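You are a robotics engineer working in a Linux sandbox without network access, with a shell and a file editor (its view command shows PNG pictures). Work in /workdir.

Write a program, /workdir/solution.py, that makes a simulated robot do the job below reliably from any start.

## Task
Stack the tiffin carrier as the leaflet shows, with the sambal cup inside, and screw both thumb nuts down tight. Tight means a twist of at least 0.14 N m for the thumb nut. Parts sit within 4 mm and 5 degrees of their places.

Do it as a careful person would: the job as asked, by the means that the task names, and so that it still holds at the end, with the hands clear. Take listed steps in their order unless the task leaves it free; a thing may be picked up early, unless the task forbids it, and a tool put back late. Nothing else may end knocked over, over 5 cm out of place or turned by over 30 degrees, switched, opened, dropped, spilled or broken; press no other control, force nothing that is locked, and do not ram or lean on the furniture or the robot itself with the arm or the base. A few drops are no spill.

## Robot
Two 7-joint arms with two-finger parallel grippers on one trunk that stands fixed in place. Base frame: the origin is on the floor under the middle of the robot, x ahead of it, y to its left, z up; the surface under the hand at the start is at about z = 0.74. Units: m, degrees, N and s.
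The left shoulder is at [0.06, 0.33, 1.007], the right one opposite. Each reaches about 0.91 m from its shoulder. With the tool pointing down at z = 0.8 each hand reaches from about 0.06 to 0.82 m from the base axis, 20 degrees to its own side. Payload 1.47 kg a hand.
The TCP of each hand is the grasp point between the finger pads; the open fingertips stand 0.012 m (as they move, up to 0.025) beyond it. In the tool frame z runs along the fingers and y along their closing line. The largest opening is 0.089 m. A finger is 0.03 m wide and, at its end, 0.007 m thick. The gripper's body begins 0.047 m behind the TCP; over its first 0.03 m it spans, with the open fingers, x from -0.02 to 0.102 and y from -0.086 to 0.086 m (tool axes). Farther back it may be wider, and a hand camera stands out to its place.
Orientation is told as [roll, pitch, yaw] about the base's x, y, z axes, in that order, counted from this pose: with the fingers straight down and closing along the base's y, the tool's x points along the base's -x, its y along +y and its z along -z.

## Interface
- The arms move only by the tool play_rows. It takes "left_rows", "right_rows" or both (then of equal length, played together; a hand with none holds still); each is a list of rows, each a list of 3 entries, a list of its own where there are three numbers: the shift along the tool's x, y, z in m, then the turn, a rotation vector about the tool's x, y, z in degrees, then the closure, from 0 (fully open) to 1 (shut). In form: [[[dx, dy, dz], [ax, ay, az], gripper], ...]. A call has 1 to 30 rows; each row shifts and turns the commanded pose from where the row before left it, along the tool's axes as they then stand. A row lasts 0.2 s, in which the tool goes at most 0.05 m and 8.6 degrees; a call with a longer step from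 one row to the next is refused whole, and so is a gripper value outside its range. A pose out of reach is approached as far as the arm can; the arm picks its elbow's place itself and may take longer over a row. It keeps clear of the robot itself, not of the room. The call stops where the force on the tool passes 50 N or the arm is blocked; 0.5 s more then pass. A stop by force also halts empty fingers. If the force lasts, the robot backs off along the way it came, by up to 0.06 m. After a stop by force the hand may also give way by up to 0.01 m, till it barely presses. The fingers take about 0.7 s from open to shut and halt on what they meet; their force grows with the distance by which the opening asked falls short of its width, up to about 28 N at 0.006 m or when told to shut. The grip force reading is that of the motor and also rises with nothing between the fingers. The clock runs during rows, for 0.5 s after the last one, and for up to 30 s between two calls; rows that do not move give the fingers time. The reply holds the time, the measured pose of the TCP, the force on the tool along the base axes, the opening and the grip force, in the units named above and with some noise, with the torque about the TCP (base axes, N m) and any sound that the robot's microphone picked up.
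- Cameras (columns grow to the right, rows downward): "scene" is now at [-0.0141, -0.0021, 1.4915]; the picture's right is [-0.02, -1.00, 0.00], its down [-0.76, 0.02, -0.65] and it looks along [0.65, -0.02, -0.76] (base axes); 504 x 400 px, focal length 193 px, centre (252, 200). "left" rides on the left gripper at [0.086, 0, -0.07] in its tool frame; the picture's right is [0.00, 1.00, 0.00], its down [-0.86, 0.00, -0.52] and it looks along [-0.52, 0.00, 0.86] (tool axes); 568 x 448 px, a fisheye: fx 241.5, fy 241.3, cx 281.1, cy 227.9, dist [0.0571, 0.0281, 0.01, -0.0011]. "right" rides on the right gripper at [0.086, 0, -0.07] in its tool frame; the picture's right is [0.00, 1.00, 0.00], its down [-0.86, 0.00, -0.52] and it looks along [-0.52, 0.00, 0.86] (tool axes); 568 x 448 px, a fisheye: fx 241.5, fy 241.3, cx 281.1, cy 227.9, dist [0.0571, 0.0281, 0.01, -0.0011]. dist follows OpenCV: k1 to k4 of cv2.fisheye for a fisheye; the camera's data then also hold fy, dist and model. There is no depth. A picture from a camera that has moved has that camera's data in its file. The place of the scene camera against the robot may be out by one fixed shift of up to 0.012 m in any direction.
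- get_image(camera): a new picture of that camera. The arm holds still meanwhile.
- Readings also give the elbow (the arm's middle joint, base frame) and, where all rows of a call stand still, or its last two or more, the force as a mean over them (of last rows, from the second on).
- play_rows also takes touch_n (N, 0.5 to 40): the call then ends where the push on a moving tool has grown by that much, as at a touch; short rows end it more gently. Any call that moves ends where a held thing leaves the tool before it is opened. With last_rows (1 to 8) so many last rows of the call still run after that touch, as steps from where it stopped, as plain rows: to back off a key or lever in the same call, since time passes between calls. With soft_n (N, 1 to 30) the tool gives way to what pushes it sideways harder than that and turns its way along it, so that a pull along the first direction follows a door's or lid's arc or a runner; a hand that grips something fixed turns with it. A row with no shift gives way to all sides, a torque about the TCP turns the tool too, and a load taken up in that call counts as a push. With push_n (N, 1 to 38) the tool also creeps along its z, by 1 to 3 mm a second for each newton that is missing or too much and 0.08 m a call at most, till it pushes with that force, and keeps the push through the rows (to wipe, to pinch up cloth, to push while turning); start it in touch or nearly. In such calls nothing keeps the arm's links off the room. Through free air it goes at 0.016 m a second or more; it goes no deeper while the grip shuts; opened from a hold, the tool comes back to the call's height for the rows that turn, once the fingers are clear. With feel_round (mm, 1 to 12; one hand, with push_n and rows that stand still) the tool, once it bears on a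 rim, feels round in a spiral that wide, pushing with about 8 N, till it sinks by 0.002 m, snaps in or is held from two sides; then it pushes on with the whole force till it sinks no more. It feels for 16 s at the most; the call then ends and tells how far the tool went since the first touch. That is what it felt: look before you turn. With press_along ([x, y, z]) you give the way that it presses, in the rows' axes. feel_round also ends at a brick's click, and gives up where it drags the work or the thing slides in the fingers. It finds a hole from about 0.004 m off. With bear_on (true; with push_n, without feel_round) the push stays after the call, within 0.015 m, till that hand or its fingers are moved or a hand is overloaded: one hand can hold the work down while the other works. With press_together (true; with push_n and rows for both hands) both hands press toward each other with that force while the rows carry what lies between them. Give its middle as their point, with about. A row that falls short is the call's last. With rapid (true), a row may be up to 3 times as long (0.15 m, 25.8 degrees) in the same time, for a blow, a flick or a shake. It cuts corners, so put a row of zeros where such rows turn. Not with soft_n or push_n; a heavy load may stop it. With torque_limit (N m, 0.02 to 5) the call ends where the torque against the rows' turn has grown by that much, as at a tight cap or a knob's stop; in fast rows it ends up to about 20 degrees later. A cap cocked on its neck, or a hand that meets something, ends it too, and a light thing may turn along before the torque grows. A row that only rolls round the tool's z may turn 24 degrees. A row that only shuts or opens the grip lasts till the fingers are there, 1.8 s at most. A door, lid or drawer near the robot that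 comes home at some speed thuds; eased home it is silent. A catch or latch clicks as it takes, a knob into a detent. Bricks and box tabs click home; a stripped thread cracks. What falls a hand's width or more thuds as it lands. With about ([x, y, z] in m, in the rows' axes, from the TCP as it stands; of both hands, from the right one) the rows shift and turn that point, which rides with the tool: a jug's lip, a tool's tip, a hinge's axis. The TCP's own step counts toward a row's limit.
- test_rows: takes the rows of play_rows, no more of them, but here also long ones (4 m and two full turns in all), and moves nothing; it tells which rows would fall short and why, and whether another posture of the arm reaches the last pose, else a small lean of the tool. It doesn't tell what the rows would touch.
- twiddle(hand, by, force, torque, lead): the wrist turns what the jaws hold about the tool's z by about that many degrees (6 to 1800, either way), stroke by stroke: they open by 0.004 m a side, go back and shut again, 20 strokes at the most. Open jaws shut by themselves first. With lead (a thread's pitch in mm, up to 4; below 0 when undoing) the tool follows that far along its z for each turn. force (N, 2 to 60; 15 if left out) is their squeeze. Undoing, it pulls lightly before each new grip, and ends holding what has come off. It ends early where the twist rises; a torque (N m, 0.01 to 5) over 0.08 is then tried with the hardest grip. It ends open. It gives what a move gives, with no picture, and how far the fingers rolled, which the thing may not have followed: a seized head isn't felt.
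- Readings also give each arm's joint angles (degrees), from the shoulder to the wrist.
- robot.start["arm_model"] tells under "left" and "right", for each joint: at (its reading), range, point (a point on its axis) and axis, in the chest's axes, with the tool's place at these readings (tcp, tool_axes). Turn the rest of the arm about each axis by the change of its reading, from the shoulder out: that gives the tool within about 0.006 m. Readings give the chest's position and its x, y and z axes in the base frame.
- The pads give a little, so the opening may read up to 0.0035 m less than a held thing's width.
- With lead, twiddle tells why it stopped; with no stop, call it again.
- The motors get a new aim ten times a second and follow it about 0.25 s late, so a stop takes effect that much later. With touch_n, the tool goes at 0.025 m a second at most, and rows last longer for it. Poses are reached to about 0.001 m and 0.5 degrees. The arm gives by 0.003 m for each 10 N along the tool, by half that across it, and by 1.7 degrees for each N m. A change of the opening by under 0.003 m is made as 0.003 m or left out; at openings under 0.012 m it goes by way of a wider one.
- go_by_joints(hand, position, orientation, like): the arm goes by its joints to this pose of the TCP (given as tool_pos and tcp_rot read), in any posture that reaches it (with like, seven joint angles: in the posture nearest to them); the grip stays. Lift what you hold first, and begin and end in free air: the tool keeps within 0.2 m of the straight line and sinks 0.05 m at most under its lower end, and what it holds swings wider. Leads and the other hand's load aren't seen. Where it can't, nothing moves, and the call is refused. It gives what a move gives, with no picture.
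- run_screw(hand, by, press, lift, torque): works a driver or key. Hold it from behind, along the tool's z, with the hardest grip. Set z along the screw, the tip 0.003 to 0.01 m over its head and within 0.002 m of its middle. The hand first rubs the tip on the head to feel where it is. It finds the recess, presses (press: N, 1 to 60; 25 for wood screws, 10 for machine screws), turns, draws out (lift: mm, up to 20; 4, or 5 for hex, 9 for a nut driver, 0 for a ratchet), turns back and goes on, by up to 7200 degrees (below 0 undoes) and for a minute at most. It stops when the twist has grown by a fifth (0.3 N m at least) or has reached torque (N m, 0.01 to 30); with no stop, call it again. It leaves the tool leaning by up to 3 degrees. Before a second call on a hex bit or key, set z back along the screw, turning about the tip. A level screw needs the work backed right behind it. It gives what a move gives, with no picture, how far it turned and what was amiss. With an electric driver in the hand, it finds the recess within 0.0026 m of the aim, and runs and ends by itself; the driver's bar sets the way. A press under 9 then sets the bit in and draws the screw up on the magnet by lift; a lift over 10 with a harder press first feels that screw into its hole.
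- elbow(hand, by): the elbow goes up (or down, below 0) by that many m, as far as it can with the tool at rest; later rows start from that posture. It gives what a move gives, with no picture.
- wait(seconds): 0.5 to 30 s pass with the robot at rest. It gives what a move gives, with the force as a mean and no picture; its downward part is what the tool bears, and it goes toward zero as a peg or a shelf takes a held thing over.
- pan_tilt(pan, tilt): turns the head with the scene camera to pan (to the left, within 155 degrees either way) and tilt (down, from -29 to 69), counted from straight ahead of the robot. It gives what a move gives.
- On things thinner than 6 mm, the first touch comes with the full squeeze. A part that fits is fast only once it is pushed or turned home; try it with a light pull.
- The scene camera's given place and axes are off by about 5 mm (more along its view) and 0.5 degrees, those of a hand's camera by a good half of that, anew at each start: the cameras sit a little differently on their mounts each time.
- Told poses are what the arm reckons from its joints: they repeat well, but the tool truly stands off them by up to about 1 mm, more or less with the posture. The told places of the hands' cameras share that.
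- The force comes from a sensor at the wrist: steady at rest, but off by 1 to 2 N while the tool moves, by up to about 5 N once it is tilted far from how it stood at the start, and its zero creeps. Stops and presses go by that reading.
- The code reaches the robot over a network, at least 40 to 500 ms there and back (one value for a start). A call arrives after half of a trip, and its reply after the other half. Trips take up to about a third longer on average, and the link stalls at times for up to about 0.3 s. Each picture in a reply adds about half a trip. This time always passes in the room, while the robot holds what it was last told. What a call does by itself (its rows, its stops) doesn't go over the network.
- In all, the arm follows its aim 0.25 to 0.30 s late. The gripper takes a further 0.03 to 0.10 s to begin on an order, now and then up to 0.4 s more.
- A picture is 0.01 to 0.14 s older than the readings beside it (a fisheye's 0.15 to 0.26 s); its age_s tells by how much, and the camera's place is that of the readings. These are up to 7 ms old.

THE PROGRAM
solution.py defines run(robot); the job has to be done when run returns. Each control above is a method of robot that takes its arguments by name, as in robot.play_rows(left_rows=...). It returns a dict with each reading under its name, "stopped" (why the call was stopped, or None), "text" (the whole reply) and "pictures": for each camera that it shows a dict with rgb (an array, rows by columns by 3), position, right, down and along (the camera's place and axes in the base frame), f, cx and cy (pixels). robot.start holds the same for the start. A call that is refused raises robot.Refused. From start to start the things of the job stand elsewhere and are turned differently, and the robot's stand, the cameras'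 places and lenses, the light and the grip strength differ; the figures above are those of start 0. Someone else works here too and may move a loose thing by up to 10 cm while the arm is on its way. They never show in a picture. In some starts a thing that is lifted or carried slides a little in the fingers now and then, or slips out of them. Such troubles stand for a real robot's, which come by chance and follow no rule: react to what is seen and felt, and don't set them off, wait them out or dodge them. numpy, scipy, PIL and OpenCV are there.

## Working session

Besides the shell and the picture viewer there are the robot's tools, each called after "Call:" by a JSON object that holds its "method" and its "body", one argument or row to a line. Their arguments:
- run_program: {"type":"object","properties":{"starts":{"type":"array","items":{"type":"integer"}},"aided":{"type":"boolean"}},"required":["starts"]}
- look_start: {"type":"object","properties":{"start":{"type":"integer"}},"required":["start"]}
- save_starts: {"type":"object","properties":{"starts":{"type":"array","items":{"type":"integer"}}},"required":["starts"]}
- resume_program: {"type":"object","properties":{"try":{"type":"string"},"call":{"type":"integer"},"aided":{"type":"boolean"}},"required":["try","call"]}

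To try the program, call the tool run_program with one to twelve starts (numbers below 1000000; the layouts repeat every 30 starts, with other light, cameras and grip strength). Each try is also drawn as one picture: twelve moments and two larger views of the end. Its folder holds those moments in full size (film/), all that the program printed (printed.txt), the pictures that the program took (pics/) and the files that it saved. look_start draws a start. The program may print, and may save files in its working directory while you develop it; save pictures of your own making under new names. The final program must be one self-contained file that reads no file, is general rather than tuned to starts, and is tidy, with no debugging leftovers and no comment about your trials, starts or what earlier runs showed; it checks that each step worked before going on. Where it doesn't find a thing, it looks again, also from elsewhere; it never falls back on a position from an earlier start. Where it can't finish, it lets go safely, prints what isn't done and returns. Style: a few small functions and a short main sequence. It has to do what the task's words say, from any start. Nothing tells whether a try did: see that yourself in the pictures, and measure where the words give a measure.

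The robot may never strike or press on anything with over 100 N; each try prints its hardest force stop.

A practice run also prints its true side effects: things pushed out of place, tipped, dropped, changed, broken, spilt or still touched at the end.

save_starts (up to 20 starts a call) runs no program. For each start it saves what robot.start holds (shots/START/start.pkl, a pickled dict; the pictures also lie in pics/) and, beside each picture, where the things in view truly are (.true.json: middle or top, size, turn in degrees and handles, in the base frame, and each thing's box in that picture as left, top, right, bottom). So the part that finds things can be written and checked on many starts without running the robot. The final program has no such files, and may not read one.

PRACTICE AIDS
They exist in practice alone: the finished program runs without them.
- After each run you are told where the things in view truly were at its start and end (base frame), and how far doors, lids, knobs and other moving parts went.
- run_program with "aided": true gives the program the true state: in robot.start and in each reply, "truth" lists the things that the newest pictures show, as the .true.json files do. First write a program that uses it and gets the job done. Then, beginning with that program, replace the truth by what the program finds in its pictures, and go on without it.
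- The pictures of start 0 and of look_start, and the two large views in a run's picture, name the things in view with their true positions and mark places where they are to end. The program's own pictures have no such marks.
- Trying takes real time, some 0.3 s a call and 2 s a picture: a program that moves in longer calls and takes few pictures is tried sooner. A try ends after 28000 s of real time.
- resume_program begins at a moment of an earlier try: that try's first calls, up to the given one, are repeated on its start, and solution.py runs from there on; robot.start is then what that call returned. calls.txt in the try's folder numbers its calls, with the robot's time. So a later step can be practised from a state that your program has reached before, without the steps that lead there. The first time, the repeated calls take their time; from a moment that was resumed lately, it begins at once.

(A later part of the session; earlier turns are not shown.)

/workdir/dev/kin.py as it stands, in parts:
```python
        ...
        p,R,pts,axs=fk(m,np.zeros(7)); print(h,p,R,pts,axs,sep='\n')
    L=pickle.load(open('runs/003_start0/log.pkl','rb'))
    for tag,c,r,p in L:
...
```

View /workdir/view/a.png

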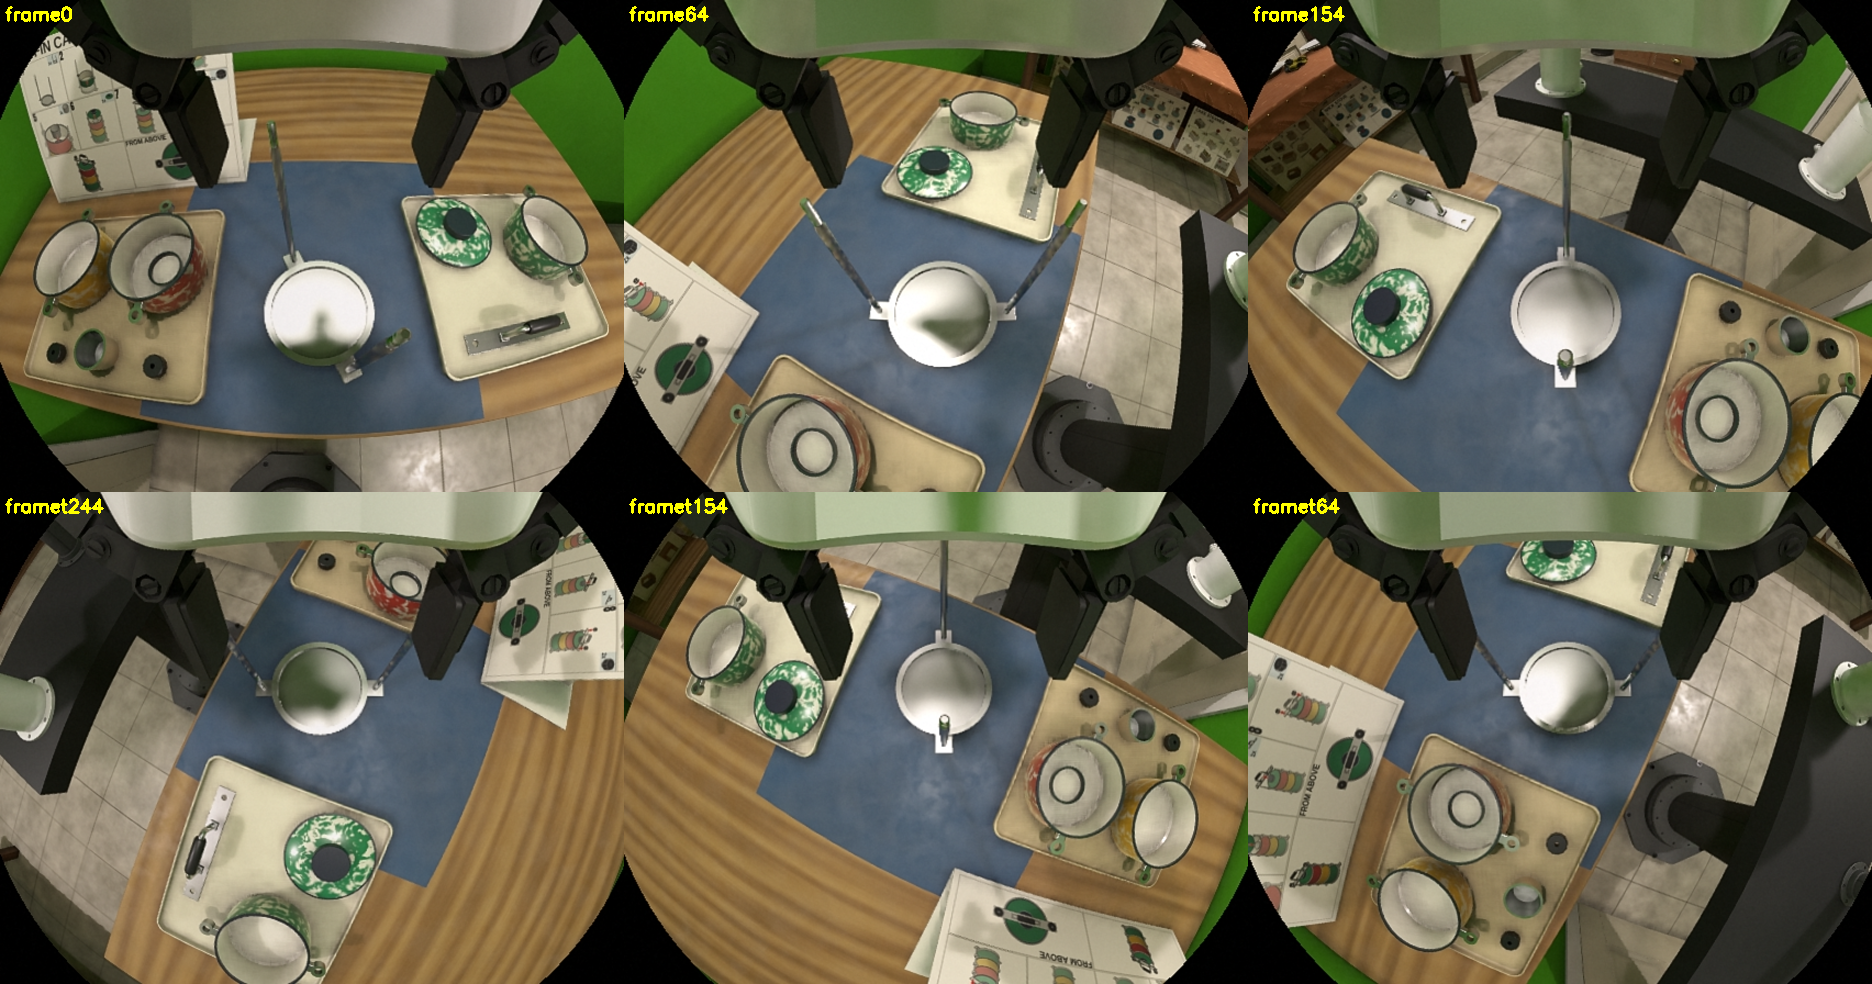

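View /workdir/view/b.png

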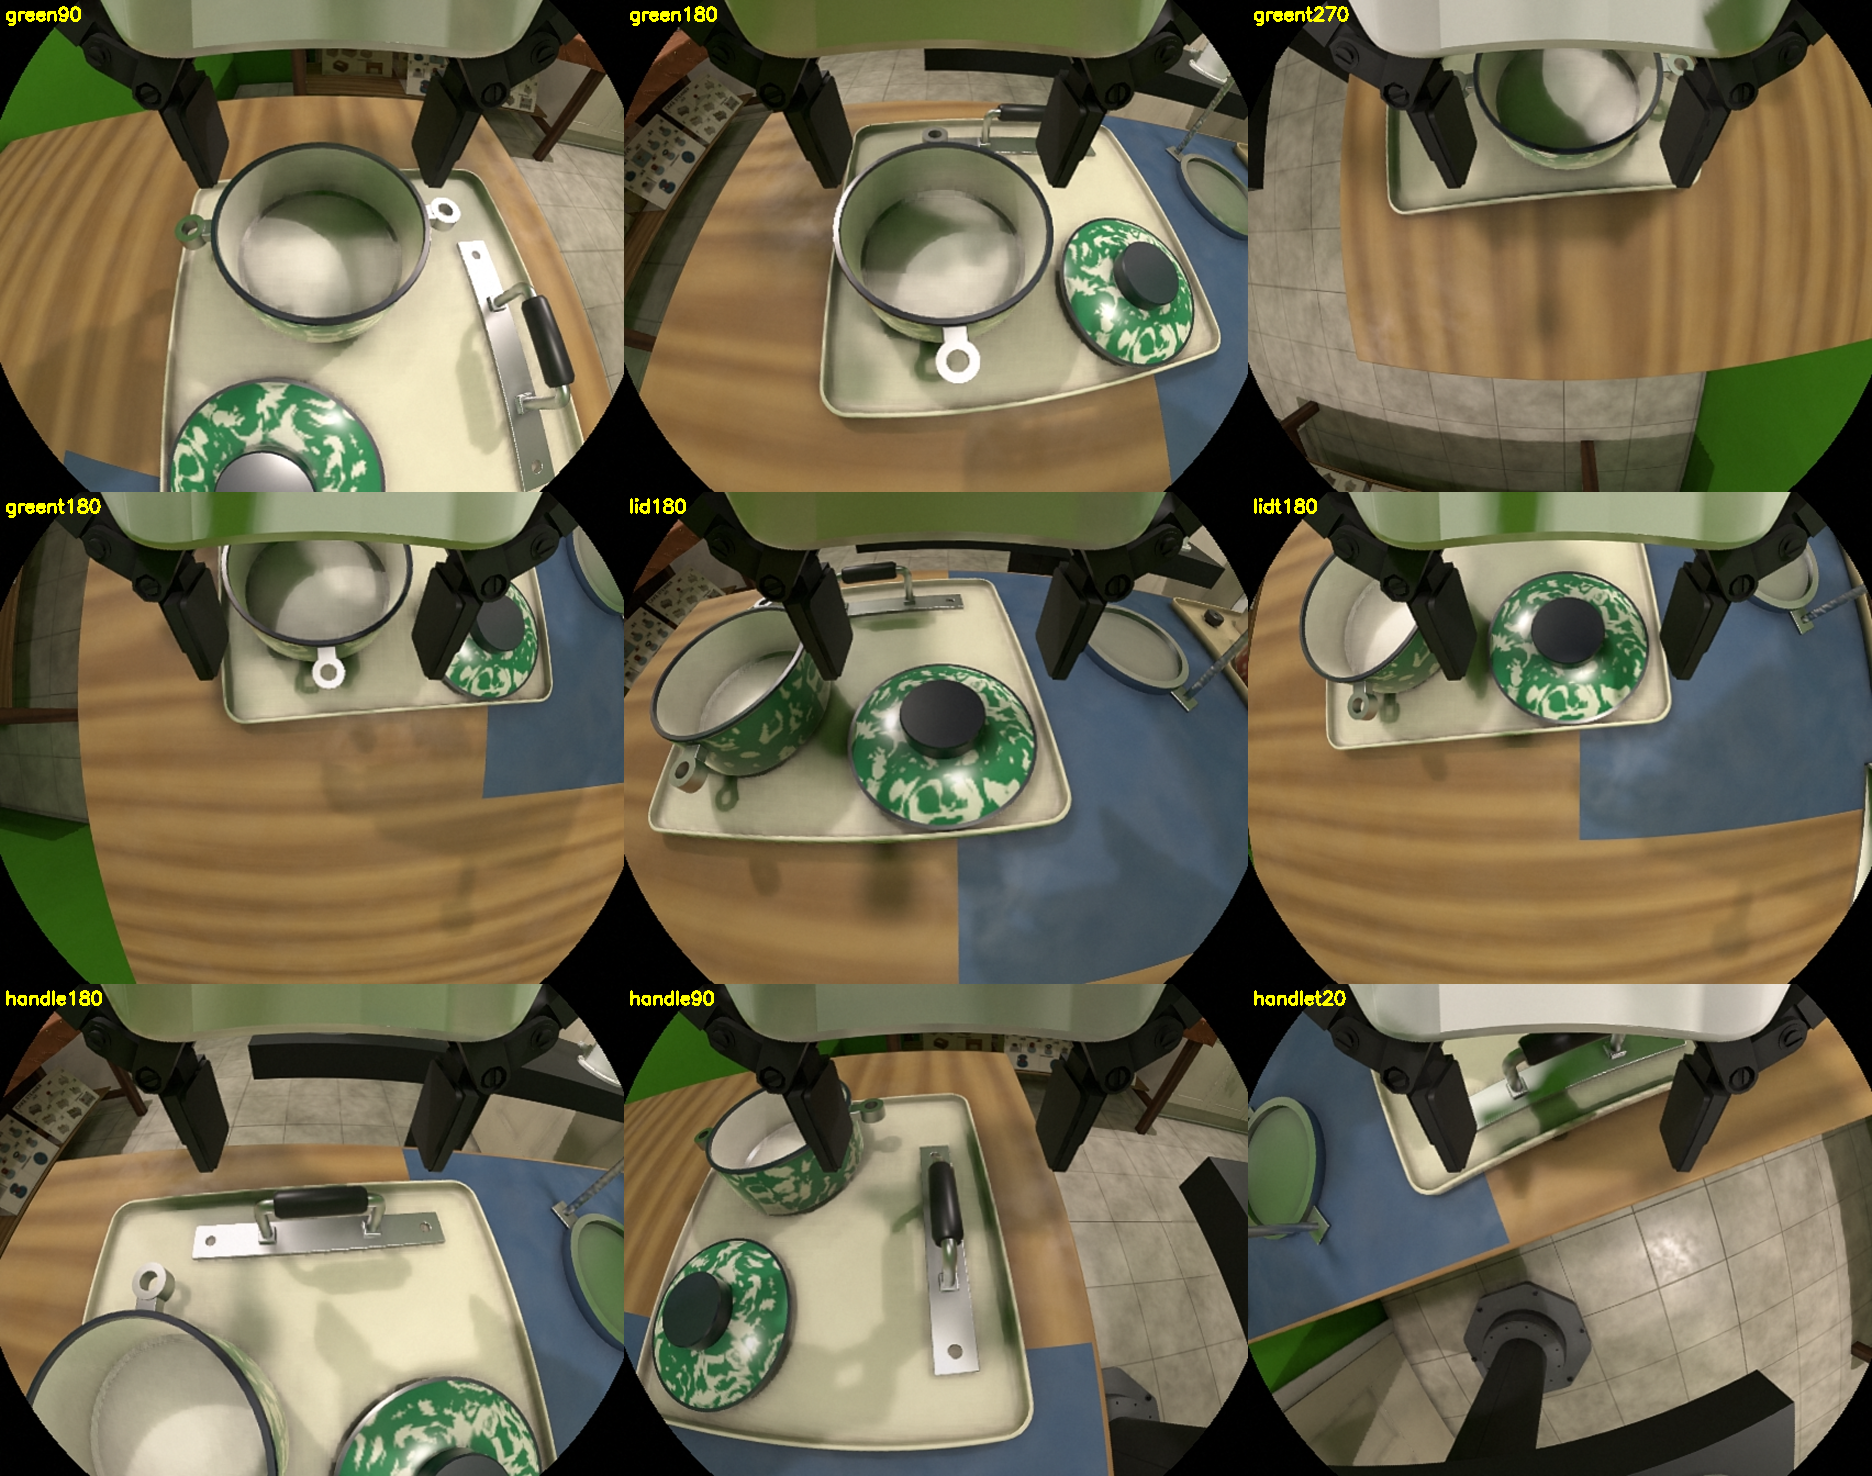

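View /workdir/view/c.png

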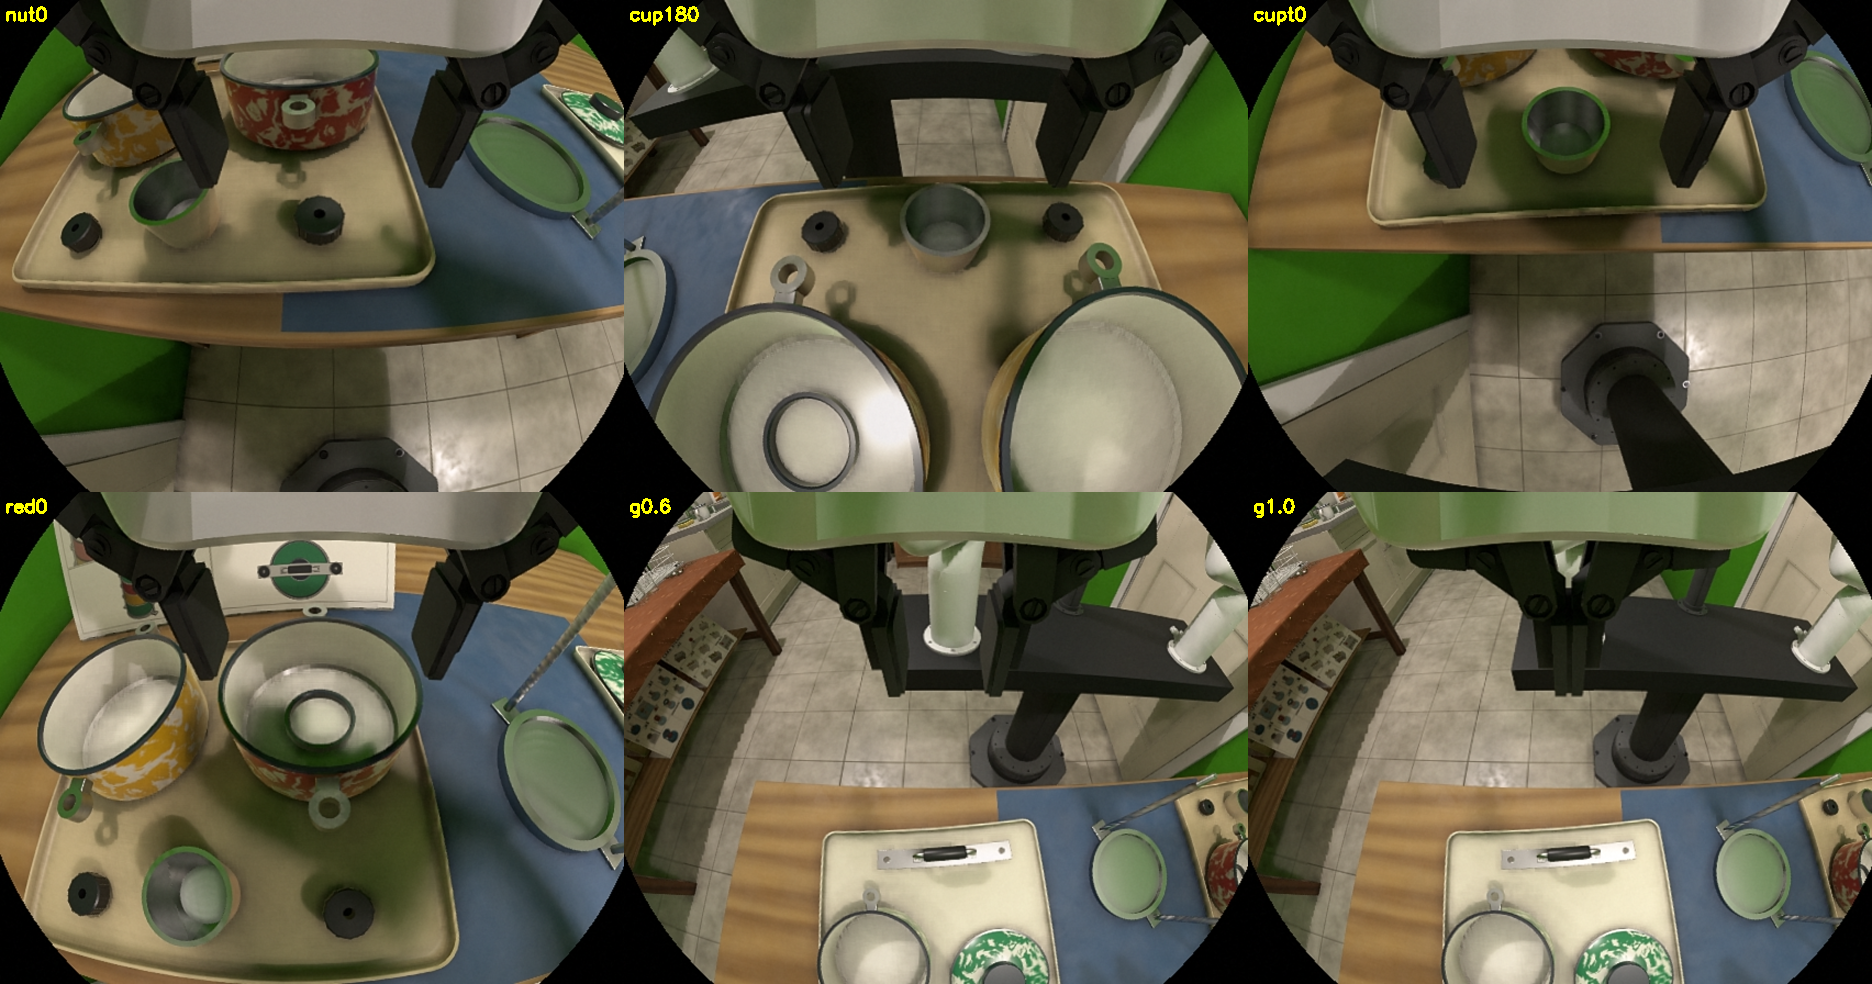

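```bash
cd /workdir; cat > dev/vis.py <<'E'
import numpy as np, cv2, pickle
from scipy.spatial.transform import Rotation as Rot
from scipy.ndimage import map_coordinates
np.set_printoptions(precision=4,suppress=True,linewidth=200)
def load(run):
    return {t:(p,r) for t,c,r,p in pickle.load(open(run+'/log.pkl','rb'))}
def campose(p,m):
    R=np.array([p['right'],p['down'],p['along']]).T
    return p['position']+R@m[:3], R@Rot.from_rotvec(m[3:]).as_matrix()
def project(p,m,P):
    c,R=campose(p,m); q=(P-c)@R
    r=np.hypot(q[...,0],q[...,1])+1e-12; t=np.arctan2(r,q[...,2]); k=p['dist']; t2=t*t
    d=t*(1+t2*(k[0]+t2*(k[1]+t2*(k[2]+t2*k[3]))))/r
    return np.stack([p['f']*d*q[...,0]+p['cx'],p['fy']*d*q[...,1]+p['cy']],-1)
def ortho(p,m,o,a,b,w,h,res):
    u,v=np.meshgrid(np.arange(-w,w,res),np.arange(-h,h,res))
    uv=project(p,m,np.array(o)+u[...,None]*np.array(a)+v[...,None]*np.array(b)).astype(np.float32)
    return cv2.remap(p['rgb'],uv[...,0],uv[...,1],cv2.INTER_CUBIC)
def circle(c,r,z,n=60,a0=0,a1=360):
    a=np.radians(np.linspace(a0,a1,n,endpoint=False)); 
    return np.c_[c[0]+r*np.cos(a),c[1]+r*np.sin(a),np.full(n,z)],np.c_[-np.sin(a),np.cos(a),0*a]
def seg(a,b,n=10):
    a,b=np.array(a,float),np.array(b,float); t=(np.arange(n)+.5)/n
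    return a+t[:,None]*(b-a),np.tile((b-a)/np.linalg.norm(b-a),(n,1))
def cyl(a,b,r,eye,n=10):
    P,T=seg(a,b,n); d=eye-P; d-=(d*T).sum(1)[:,None]*T; L=np.linalg.norm(d,axis=1)[:,None]; d/=L
    s=np.cross(T,d); k=r/L
    return np.r_[P+r*(k*d+np.sqrt(1-k*k)*s),P+r*(k*d-np.sqrt(1-k*k)*s)],np.r_[T,-T]
def cat(L): return np.concatenate([a for a,b in L]),np.concatenate([b for a,b in L])
def place(x,y,yaw,z=0): return np.array([x,y,z]),Rot.from_euler('z',yaw).as_matrix()
def measure(p,m,P,T,w):
    uv=project(p,m,P); t=project(p,m,P+1e-4*T)-uv; t/=np.linalg.norm(t,axis=1)[:,None]+1e-12; n=np.c_[t[:,1],-t[:,0]]
    s=np.arange(-w-1,w+1.01,.25)
    im=p.setdefault('f32',cv2.GaussianBlur(p['rgb'].astype(np.float32),(0,0),0.6))
    prof=0
    for o in (-1,0,1):
        g=(uv[:,None]+s[None,:,None]*n[:,None]+o*t[:,None])
        prof=prof+np.stack([map_coordinates(im[...,c],[g[...,1],g[...,0]],order=1) for c in range(3)],-1)/3
    G=np.linalg.norm(prof[:,4:]-prof[:,:-4],axis=2); s=s[2:-2]
    pk=np.zeros_like(G); pk[:,1:-1]=np.where((G[:,1:-1]>=G[:,2:])&(G[:,1:-1]>=G[:,:-2]),G[:,1:-1],0)
    i=np.clip(np.argmax(np.sqrt(pk)*np.exp(-.5*(s/w*1.5)**2),1),1,len(s)-2); r=np.arange(len(i))
    a,b,c=G[r,i-1],G[r,i],G[r,i+1]
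    off=s[i]+.25*np.clip(.5*(a-c)/np.minimum(a-2*b+c,-1e-6),-1,1)
    ok=(pk[r,i]>6)&(uv[:,0]>5)&(uv[:,0]<562)&(uv[:,1]>5)&(uv[:,1]<385)
    return uv+off[:,None]*n,n,ok
def fit(jobs,par,free,prior={},ws=(8,5,3,2,2,1.5),verbose=True):
    """jobs: list of (picture, model(par, eye))"""
    par=dict(par); M=lambda q:np.array([q['m%d'%i] for i in range(6)])
    for w in ws:
        obs=[measure(p,M(par),*f(par,campose(p,M(par))[0]),w) for p,f in jobs]
        def res(q): return np.concatenate([(((project(p,M(q),f(q,campose(p,M(q))[0])[0])-o[0])*o[1]).sum(1))[o[2]] for (p,f),o in zip(jobs,obs)])
        for it in range(3):
            r=res(par); J=np.stack([(res({**par,k:par[k]+1e-5})-r)/1e-5 for k in free],1)
            W=1/(1+(r/(w/4))**2); H=J.T@(W[:,None]*J); g=J.T@(W*r)
            for i,k in enumerate(free):
                mu,sd=prior.get(k,(par[k],0.01)); H[i,i]+=1/sd**2; g[i]+=(par[k]-mu)/sd**2
            d=np.linalg.solve(H,-g)
            for k,e in zip(free,d): par[k]+=e
    if verbose:
        sd=np.sqrt(np.diag(np.linalg.inv(H)))*.3
        print('n',len(r),'med',np.median(abs(r)).round(3),' '.join(f'{k}={par[k]*1000:.2f}({s*1000:.2f})' for k,s in zip(free,sd)))
    return par
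def overlay(p,m,P,sc=4,pad=12,size=None):
    uv=project(p,m,P); lo=np.maximum(uv.min(0)-pad,0).astype(int); hi=np.minimum(uv.max(0)+pad,[567,447]).astype(int)
    if size: sc=size/max(hi-lo)
    A=np.array([[sc,0,-sc*lo[0]],[0,sc,-sc*lo[1]]],float)
    im=cv2.warpAffine(p['rgb'][:,:,::-1],A,(size,size) if size else tuple(((hi-lo)*sc).astype(int)),flags=cv2.INTER_CUBIC)
    for q in (uv-lo)*sc: cv2.circle(im,(int(q[0]*16),int(q[1]*16)),14,(0,0,255),-1,cv2.LINE_AA,4)
    return im
def grid(ims,n):
    H=max(i.shape[0] for i in ims); W=max(i.shape[1] for i in ims)
    ims=[cv2.copyMakeBorder(i,0,H-i.shape[0],0,W-i.shape[1],0) for i in ims]
    while len(ims)%n: ims.append(ims[0]*0)
    return np.vstack([np.hstack(ims[i:i+n]) for i in range(0,len(ims),n)])
E
cat > dev/m1.py <<'E'
from vis import *
D=load('runs/004_start0')
def tin(q,eye):
    t,R=place(q['tx'],q['ty'],q['ta']); e=(eye-t)@R
    L=[circle((0,0),q['ro'],q['zo'],80),circle((0,0),q['ri'],q['zi'],80)]
    for s in (1,-1):
        L+=[circle((s*q['ex'],0),q['eo'],q['ez'],24,*((-140,140) if s>0 else (40,320))),circle((s*q['ex'],0),q['ei'],q['ez'],16)]
    P,T=cat(L); return P@R.T+t,T@R.T
def frame(q,eye):
    t,R=place(q['fx'],q['fy'],q['fa']); e=(eye-t)@R
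    L=[circle((0,0),q['fo'],q['fz'],80),circle((0,0),q['fi'],q['fz'],60)]
    for s in (1,-1):
        L+=[cyl((s*q['rx'],0,.77),(s*q['rx'],0,.92),q['rr'],e,30),seg((s*q['tl'],-q['tw'],q['tz']),(s*q['tl'],q['tw'],q['tz']),6)]
        L+=[seg((s*.070,k*q['tw'],q['tz']),(s*q['tl'],k*q['tw'],q['tz']),6) for k in (1,-1)]
    P,T=cat(L); return P@R.T+t,T@R.T
par=dict(tx=.639,ty=-.425,ta=np.radians(5),ro=.0625,ri=.0585,zo=.801,zi=.801,ex=.078,eo=.010,ei=.005,ez=.792,fx=.552,fy=-.076,fa=np.radians(26),fo=.066,fi=.058,fz=.75,rx=.078,rr=.0035,tl=.09,tw=.01,tz=.744,**{'m%d'%i:0. for i in range(6)})
jobs=[(D[k][0],tin) for k in ['green30','green90','green180','green270']]+[(D[k][0],frame) for k in D if k.startswith('frame')]
ms=['m%d'%i for i in range(6)]
pr={k:(0,.003 if k<'m3' else .005) for k in ms}
if __name__=='__main__':
  par=fit(jobs,par,['tx','ty','ta','fx','fy','fa']+ms,pr,ws=(12,10,8,6,5,4))
  par=fit(jobs,par,list(par),pr,ws=(4,3,3,2,2,1.5))
  pickle.dump(par,open('dev/par1.pkl','wb'))
  m=np.array([par[k] for k in ms])
  cv2.imwrite('view/a.png',grid([overlay(p,m,f(par,campose(p,m)[0])[0],size=600) for p,f in [jobs[i] for i in (1,2,5,6)]],2))
E
PYTHONPATH=dev python3 dev/m1.py
```

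```text
Traceback (most recent call last):
  File "/workdir/dev/m1.py", line 1, in <module>
    from vis import *
  File "/workdir/dev/vis.py", line 1, in <module>
    import numpy as np, cv2, pickle
ModuleNotFoundError: No module named 'cv2'
```

View /workdir/view/a.png

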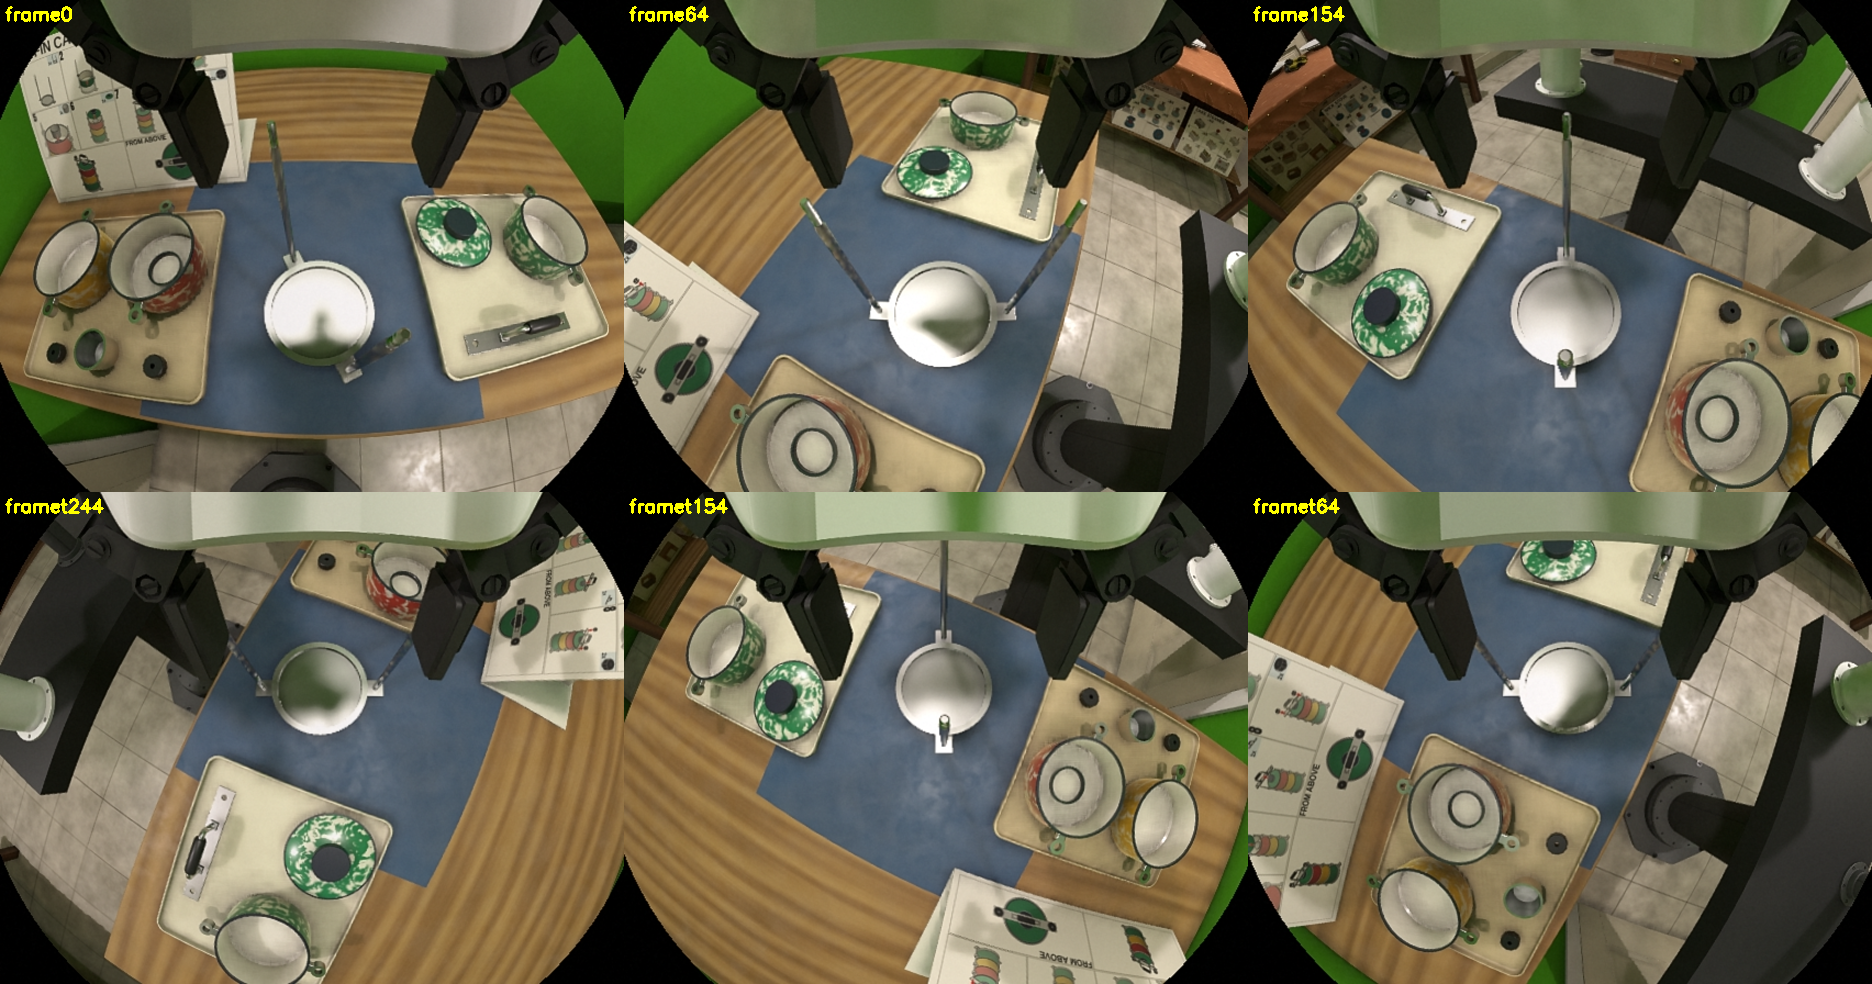

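```bash
cd /workdir; python3 dev/m1.py
```

```text
n 3142 med 0.438 tx=639.73(0.01) ty=-425.99(0.01) ta=83.92(0.38) fx=553.07(0.01) fy=-76.30(0.01) fa=448.29(0.27) m0=1.16(0.03) m1=-2.70(0.02) m2=-0.41(0.02) m3=2.90(0.10) m4=14.39(0.12) m5=1.30(0.18)
n 3032 med 0.234 tx=639.82(0.01) ty=-426.03(0.01) ta=84.37(0.48) ro=62.06(0.26) ri=58.01(0.24) zo=803.10(0.68) zi=801.25(0.68) ex=76.24(0.32) eo=10.66(0.06) ei=4.06(0.05) ez=793.21(0.72) fx=553.00(0.02) fy=-76.37(0.01) fa=448.83(0.30) fo=65.78(0.27) fi=57.76(0.24) fz=752.93(1.46) rx=77.34(0.32) rr=3.85(0.02) tl=89.18(0.37) tw=11.43(0.06) tz=745.39(1.50) m0=1.23(0.03) m1=-1.95(0.42) m2=-0.49(0.08) m3=2.96(0.37) m4=13.98(0.13) m5=1.20(0.19)
```

View /workdir/view/a.png

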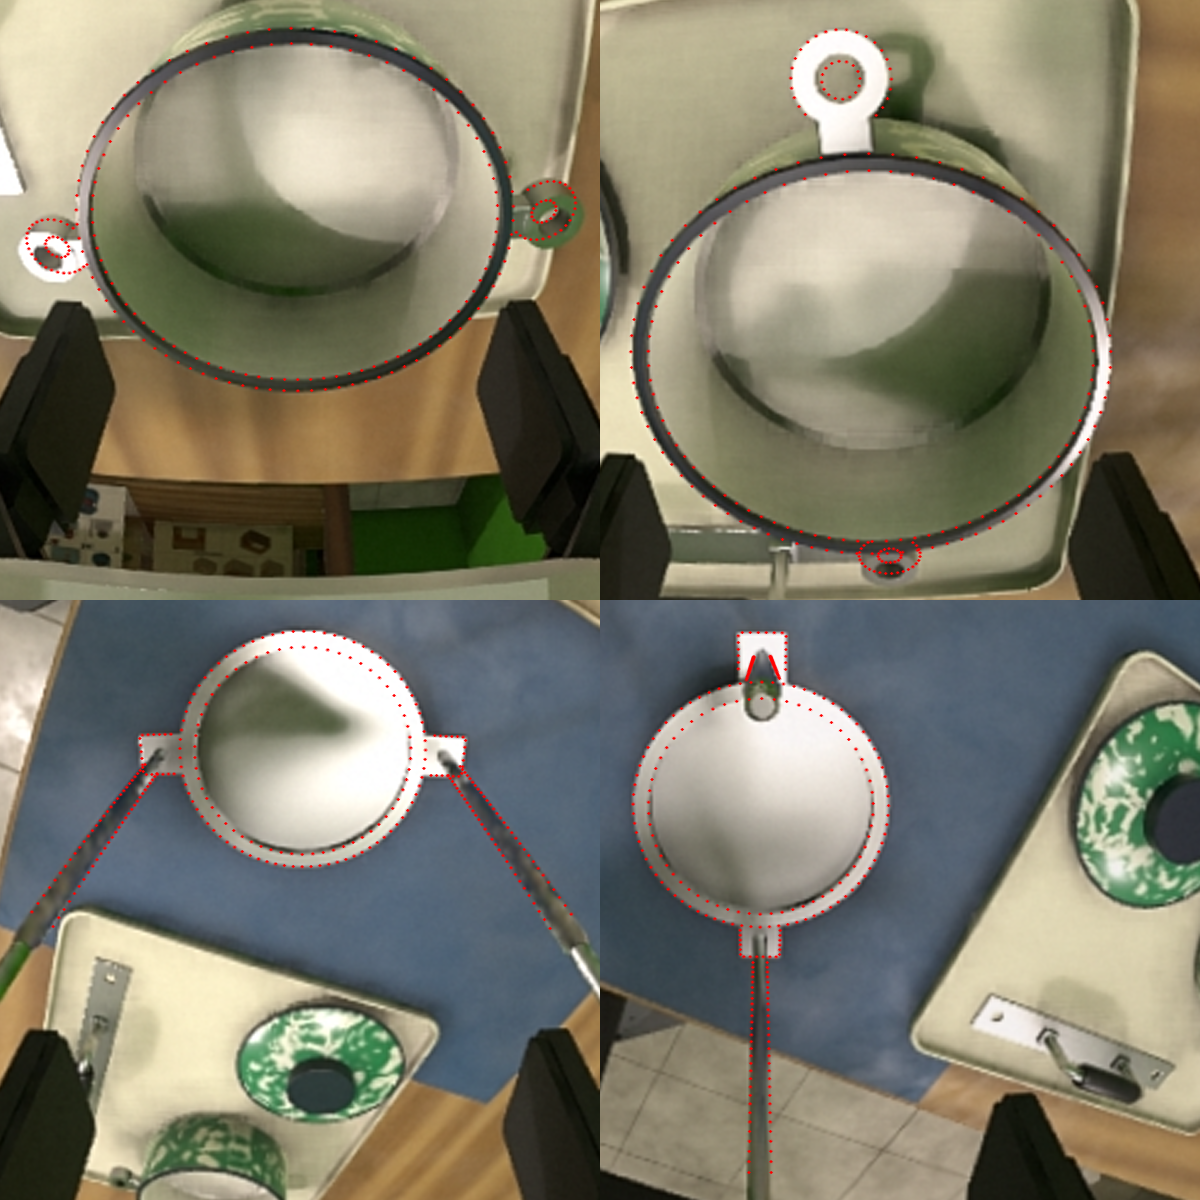

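```bash
cd /workdir; cat > dev/m2.py <<'E'
from m1 import *
D3=load('runs/003_start0')
par=pickle.load(open('dev/par1.pkl','rb'))
par.update(ez=.799,ex=.077,eo=.010,ei=.0047,rr=.003)
jobs+=[(D3['frame2'][0],frame),(D3['frame'][0],frame),(D3['green'][0],tin),(D3['lid'][0],tin),(D['handle180'][0],tin),(D['lid180'][0],tin)]
par=fit(jobs,par,['ez','ex','rx'],pr,ws=(6,5,4,3))
par=fit(jobs,par,list(par),{**pr,'ro':(.0625,1e-6)},ws=(3,3,2,2,1.5))
pickle.dump(par,open('dev/par2.pkl','wb'))
m=np.array([par[k] for k in ms])
ims=[]
def side(p,c,w,h,res=1e-4):
    eye=campose(p,m)[0]; d=np.array(c)-eye; a=np.cross(d,[0,0,1]); a/=np.linalg.norm(a)
    im=ortho(p,m,c,a,(0,0,-1),w,h,res)[:,:,::-1].copy()
    for z in np.arange(np.ceil((c[2]-h)*200)/200,c[2]+h,.005):
        y=int((c[2]+h-z)/res); cv2.line(im,(0,y),(12,y),(0,0,255)); cv2.putText(im,'%d'%round(z*1000),(13,y+4),0,.35,(0,0,255))
    for x in np.arange(-np.floor(w*200)/200,w,.005):
        u=int((x+w)/res); cv2.line(im,(u,0),(u,12 if abs(x)>1e-6 else 30),(0,0,255))
    return im
t,R=place(par['fx'],par['fy'],par['fa'])
for p,s in [(D3['frame2'][0],-1),(D3['frame2'][0],1),(D['frame64'][0],1),(D['frame244'][0],1)]:
    ims.append(side(p,R@[s*par['rx'],0,.935]+t,.015,.03))
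cv2.imwrite('view/a.png',grid(ims,4))
E
python3 dev/m2.py
```

```text
n 4512 med 0.331 ez=798.64(0.02) ex=77.27(0.02) rx=78.06(0.02)
n 4464 med 0.237 tx=639.78(0.01) ty=-425.97(0.01) ta=81.48(0.22) ro=62.50(0.00) ri=58.59(0.02) zo=801.95(0.08) zi=799.99(0.08) ex=77.89(0.02) eo=9.77(0.02) ei=5.05(0.02) ez=797.81(0.08) fx=552.99(0.01) fy=-76.40(0.01) fa=448.38(0.22) fo=66.14(0.02) fi=58.04(0.03) fz=751.21(0.07) rx=77.96(0.02) rr=3.91(0.01) tl=89.78(0.06) tw=11.52(0.03) tz=743.48(0.11) m0=1.25(0.02) m1=-2.99(0.06) m2=-0.73(0.07) m3=1.57(0.15) m4=13.75(0.10) m5=0.81(0.10)
```

View /workdir/view/a.png

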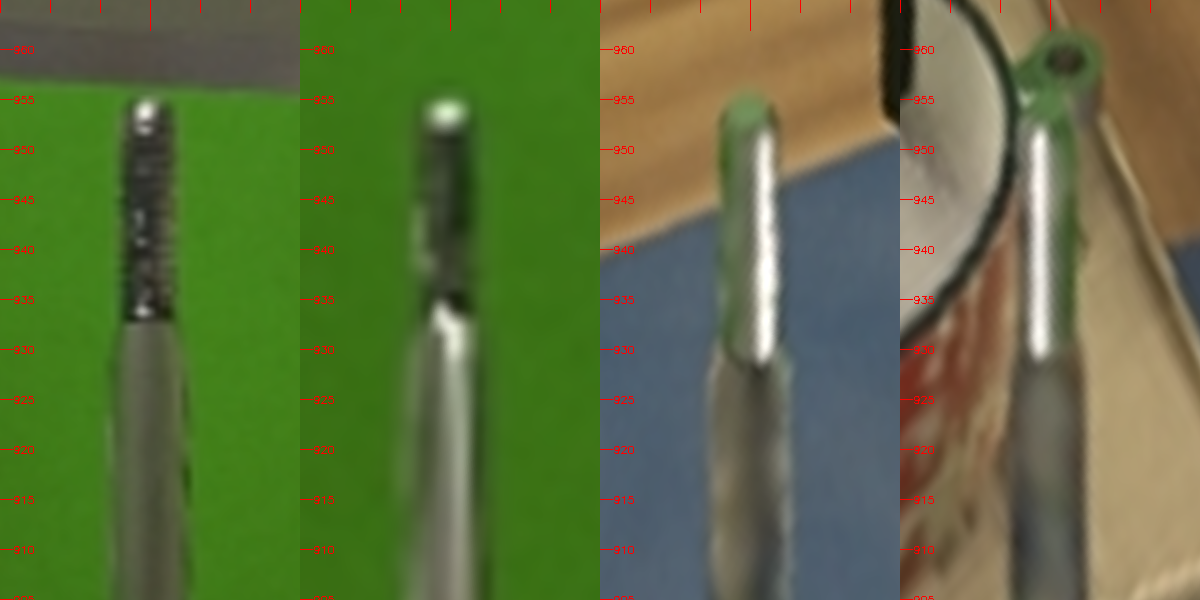

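```bash
cd /workdir; cat > dev/m3.py <<'E'
from m1 import *
D3=load('runs/003_start0')
par=pickle.load(open('dev/par2.pkl','rb')); m=np.array([par[k] for k in ms]); base={k:par[k] for k in ms}
def posed(f):
    def g(q,eye):
        t,R=place(q['x'],q['y'],q.get('a',0)); P,T=cat(f(q,(eye-t)@R)); return P@R.T+t,T@R.T
    return g
@posed
def handle(q,e):
    L=[cyl((-.022,0,q['gz']),(.022,0,q['gz']),q['gr'],e,12)]
    for s in (1,-1):
        L+=[circle((s*q['hx'],0),q['hr'],q['z'],12),seg((s*q['l'],-q['w'],q['z']),(s*q['l'],q['w'],q['z']),8),seg((-q['l'],s*q['w'],q['z']),(q['l'],s*q['w'],q['z']),40),cyl((s*q['px'],0,.756),(s*q['px'],0,.775),q['pr'],e,8)]
    return L
@posed
def lid(q,e): return [circle((0,0),q['r'],q['z'],60),circle((0,0),q['kr'],q['kz'],40)]
@posed
def two(q,e): return [circle((0,0),q['r'],q['z'],40),circle((0,0),q['ri'],q['z'],24)]
ims=[]
def go(f,views,**q):
    q={**base,**q}; jobs=[(v[0],f) for v in views]
    q=fit(jobs,q,[k for k in 'xya' if k in q],ws=(6,5,4),verbose=False)
    q=fit(jobs,q,[k for k in q if k not in ms],ws=(4,3,3,2,2,1.5))
    for p,_ in jobs[:2]: ims.append(overlay(p,m,f(q,campose(p,m)[0])[0],size=400))
    return q
go(handle,[D['handle180'],D['handle90'],D['handle20'],D3['handle'],D3['handle2'],D['green90'],D3['green']],x=.508,y=-.348,a=np.radians(95),z=.747,gz=.786,gr=.008,hx=.078,hr=.0037,l=.091,w=.013,px=.038,pr=.004)
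go(lid,[D['lid180'],D['lid90'],D['lid270'],D['lidt180'],D3['lid']],x=.667,y=-.279,r=.0625,z=.752,kr=.024,kz=.776)
go(two,[D['nut0'],D['nut90'],D['nut180'],D['red0']],x=.472,y=.119,r=.0135,ri=.003,z=.760)
go(two,[D['cup180'],D['cup90'],D['cup0'],D['cupt0'],D['red0']],x=.479,y=.205,r=.026,ri=.0225,z=.778)
go(two,[D['red0'],D['cup180'],D['frame64'],D['frame154']],x=.602,y=.135,r=.025,ri=.022,z=.752)
cv2.imwrite('view/a.png',grid(ims,4))
E
python3 dev/m3.py
```

```text
n 1143 med 0.394 x=508.04(0.01) y=-348.52(0.02) a=1655.34(0.25) z=748.54(0.02) gz=786.63(0.03) gr=8.31(0.02) hx=77.83(0.04) hr=4.05(0.03) l=90.54(0.04) w=12.62(0.02) px=36.05(0.03) pr=3.90(0.02)
n 465 med 0.186 x=666.64(0.02) y=-279.44(0.02) r=62.32(0.02) z=753.23(0.05) kr=24.86(0.02) kz=775.48(0.05)
n 235 med 0.345 x=472.07(0.03) y=119.31(0.02) r=13.89(0.02) ri=3.15(0.03) z=760.00(0.05)
n 312 med 0.195 x=478.51(0.02) y=204.71(0.02) r=25.95(0.02) ri=22.90(0.02) z=778.66(0.03)
n 212 med 0.63 x=602.16(0.05) y=134.17(0.04) r=25.15(0.04) ri=21.52(0.05) z=753.59(0.09)
```

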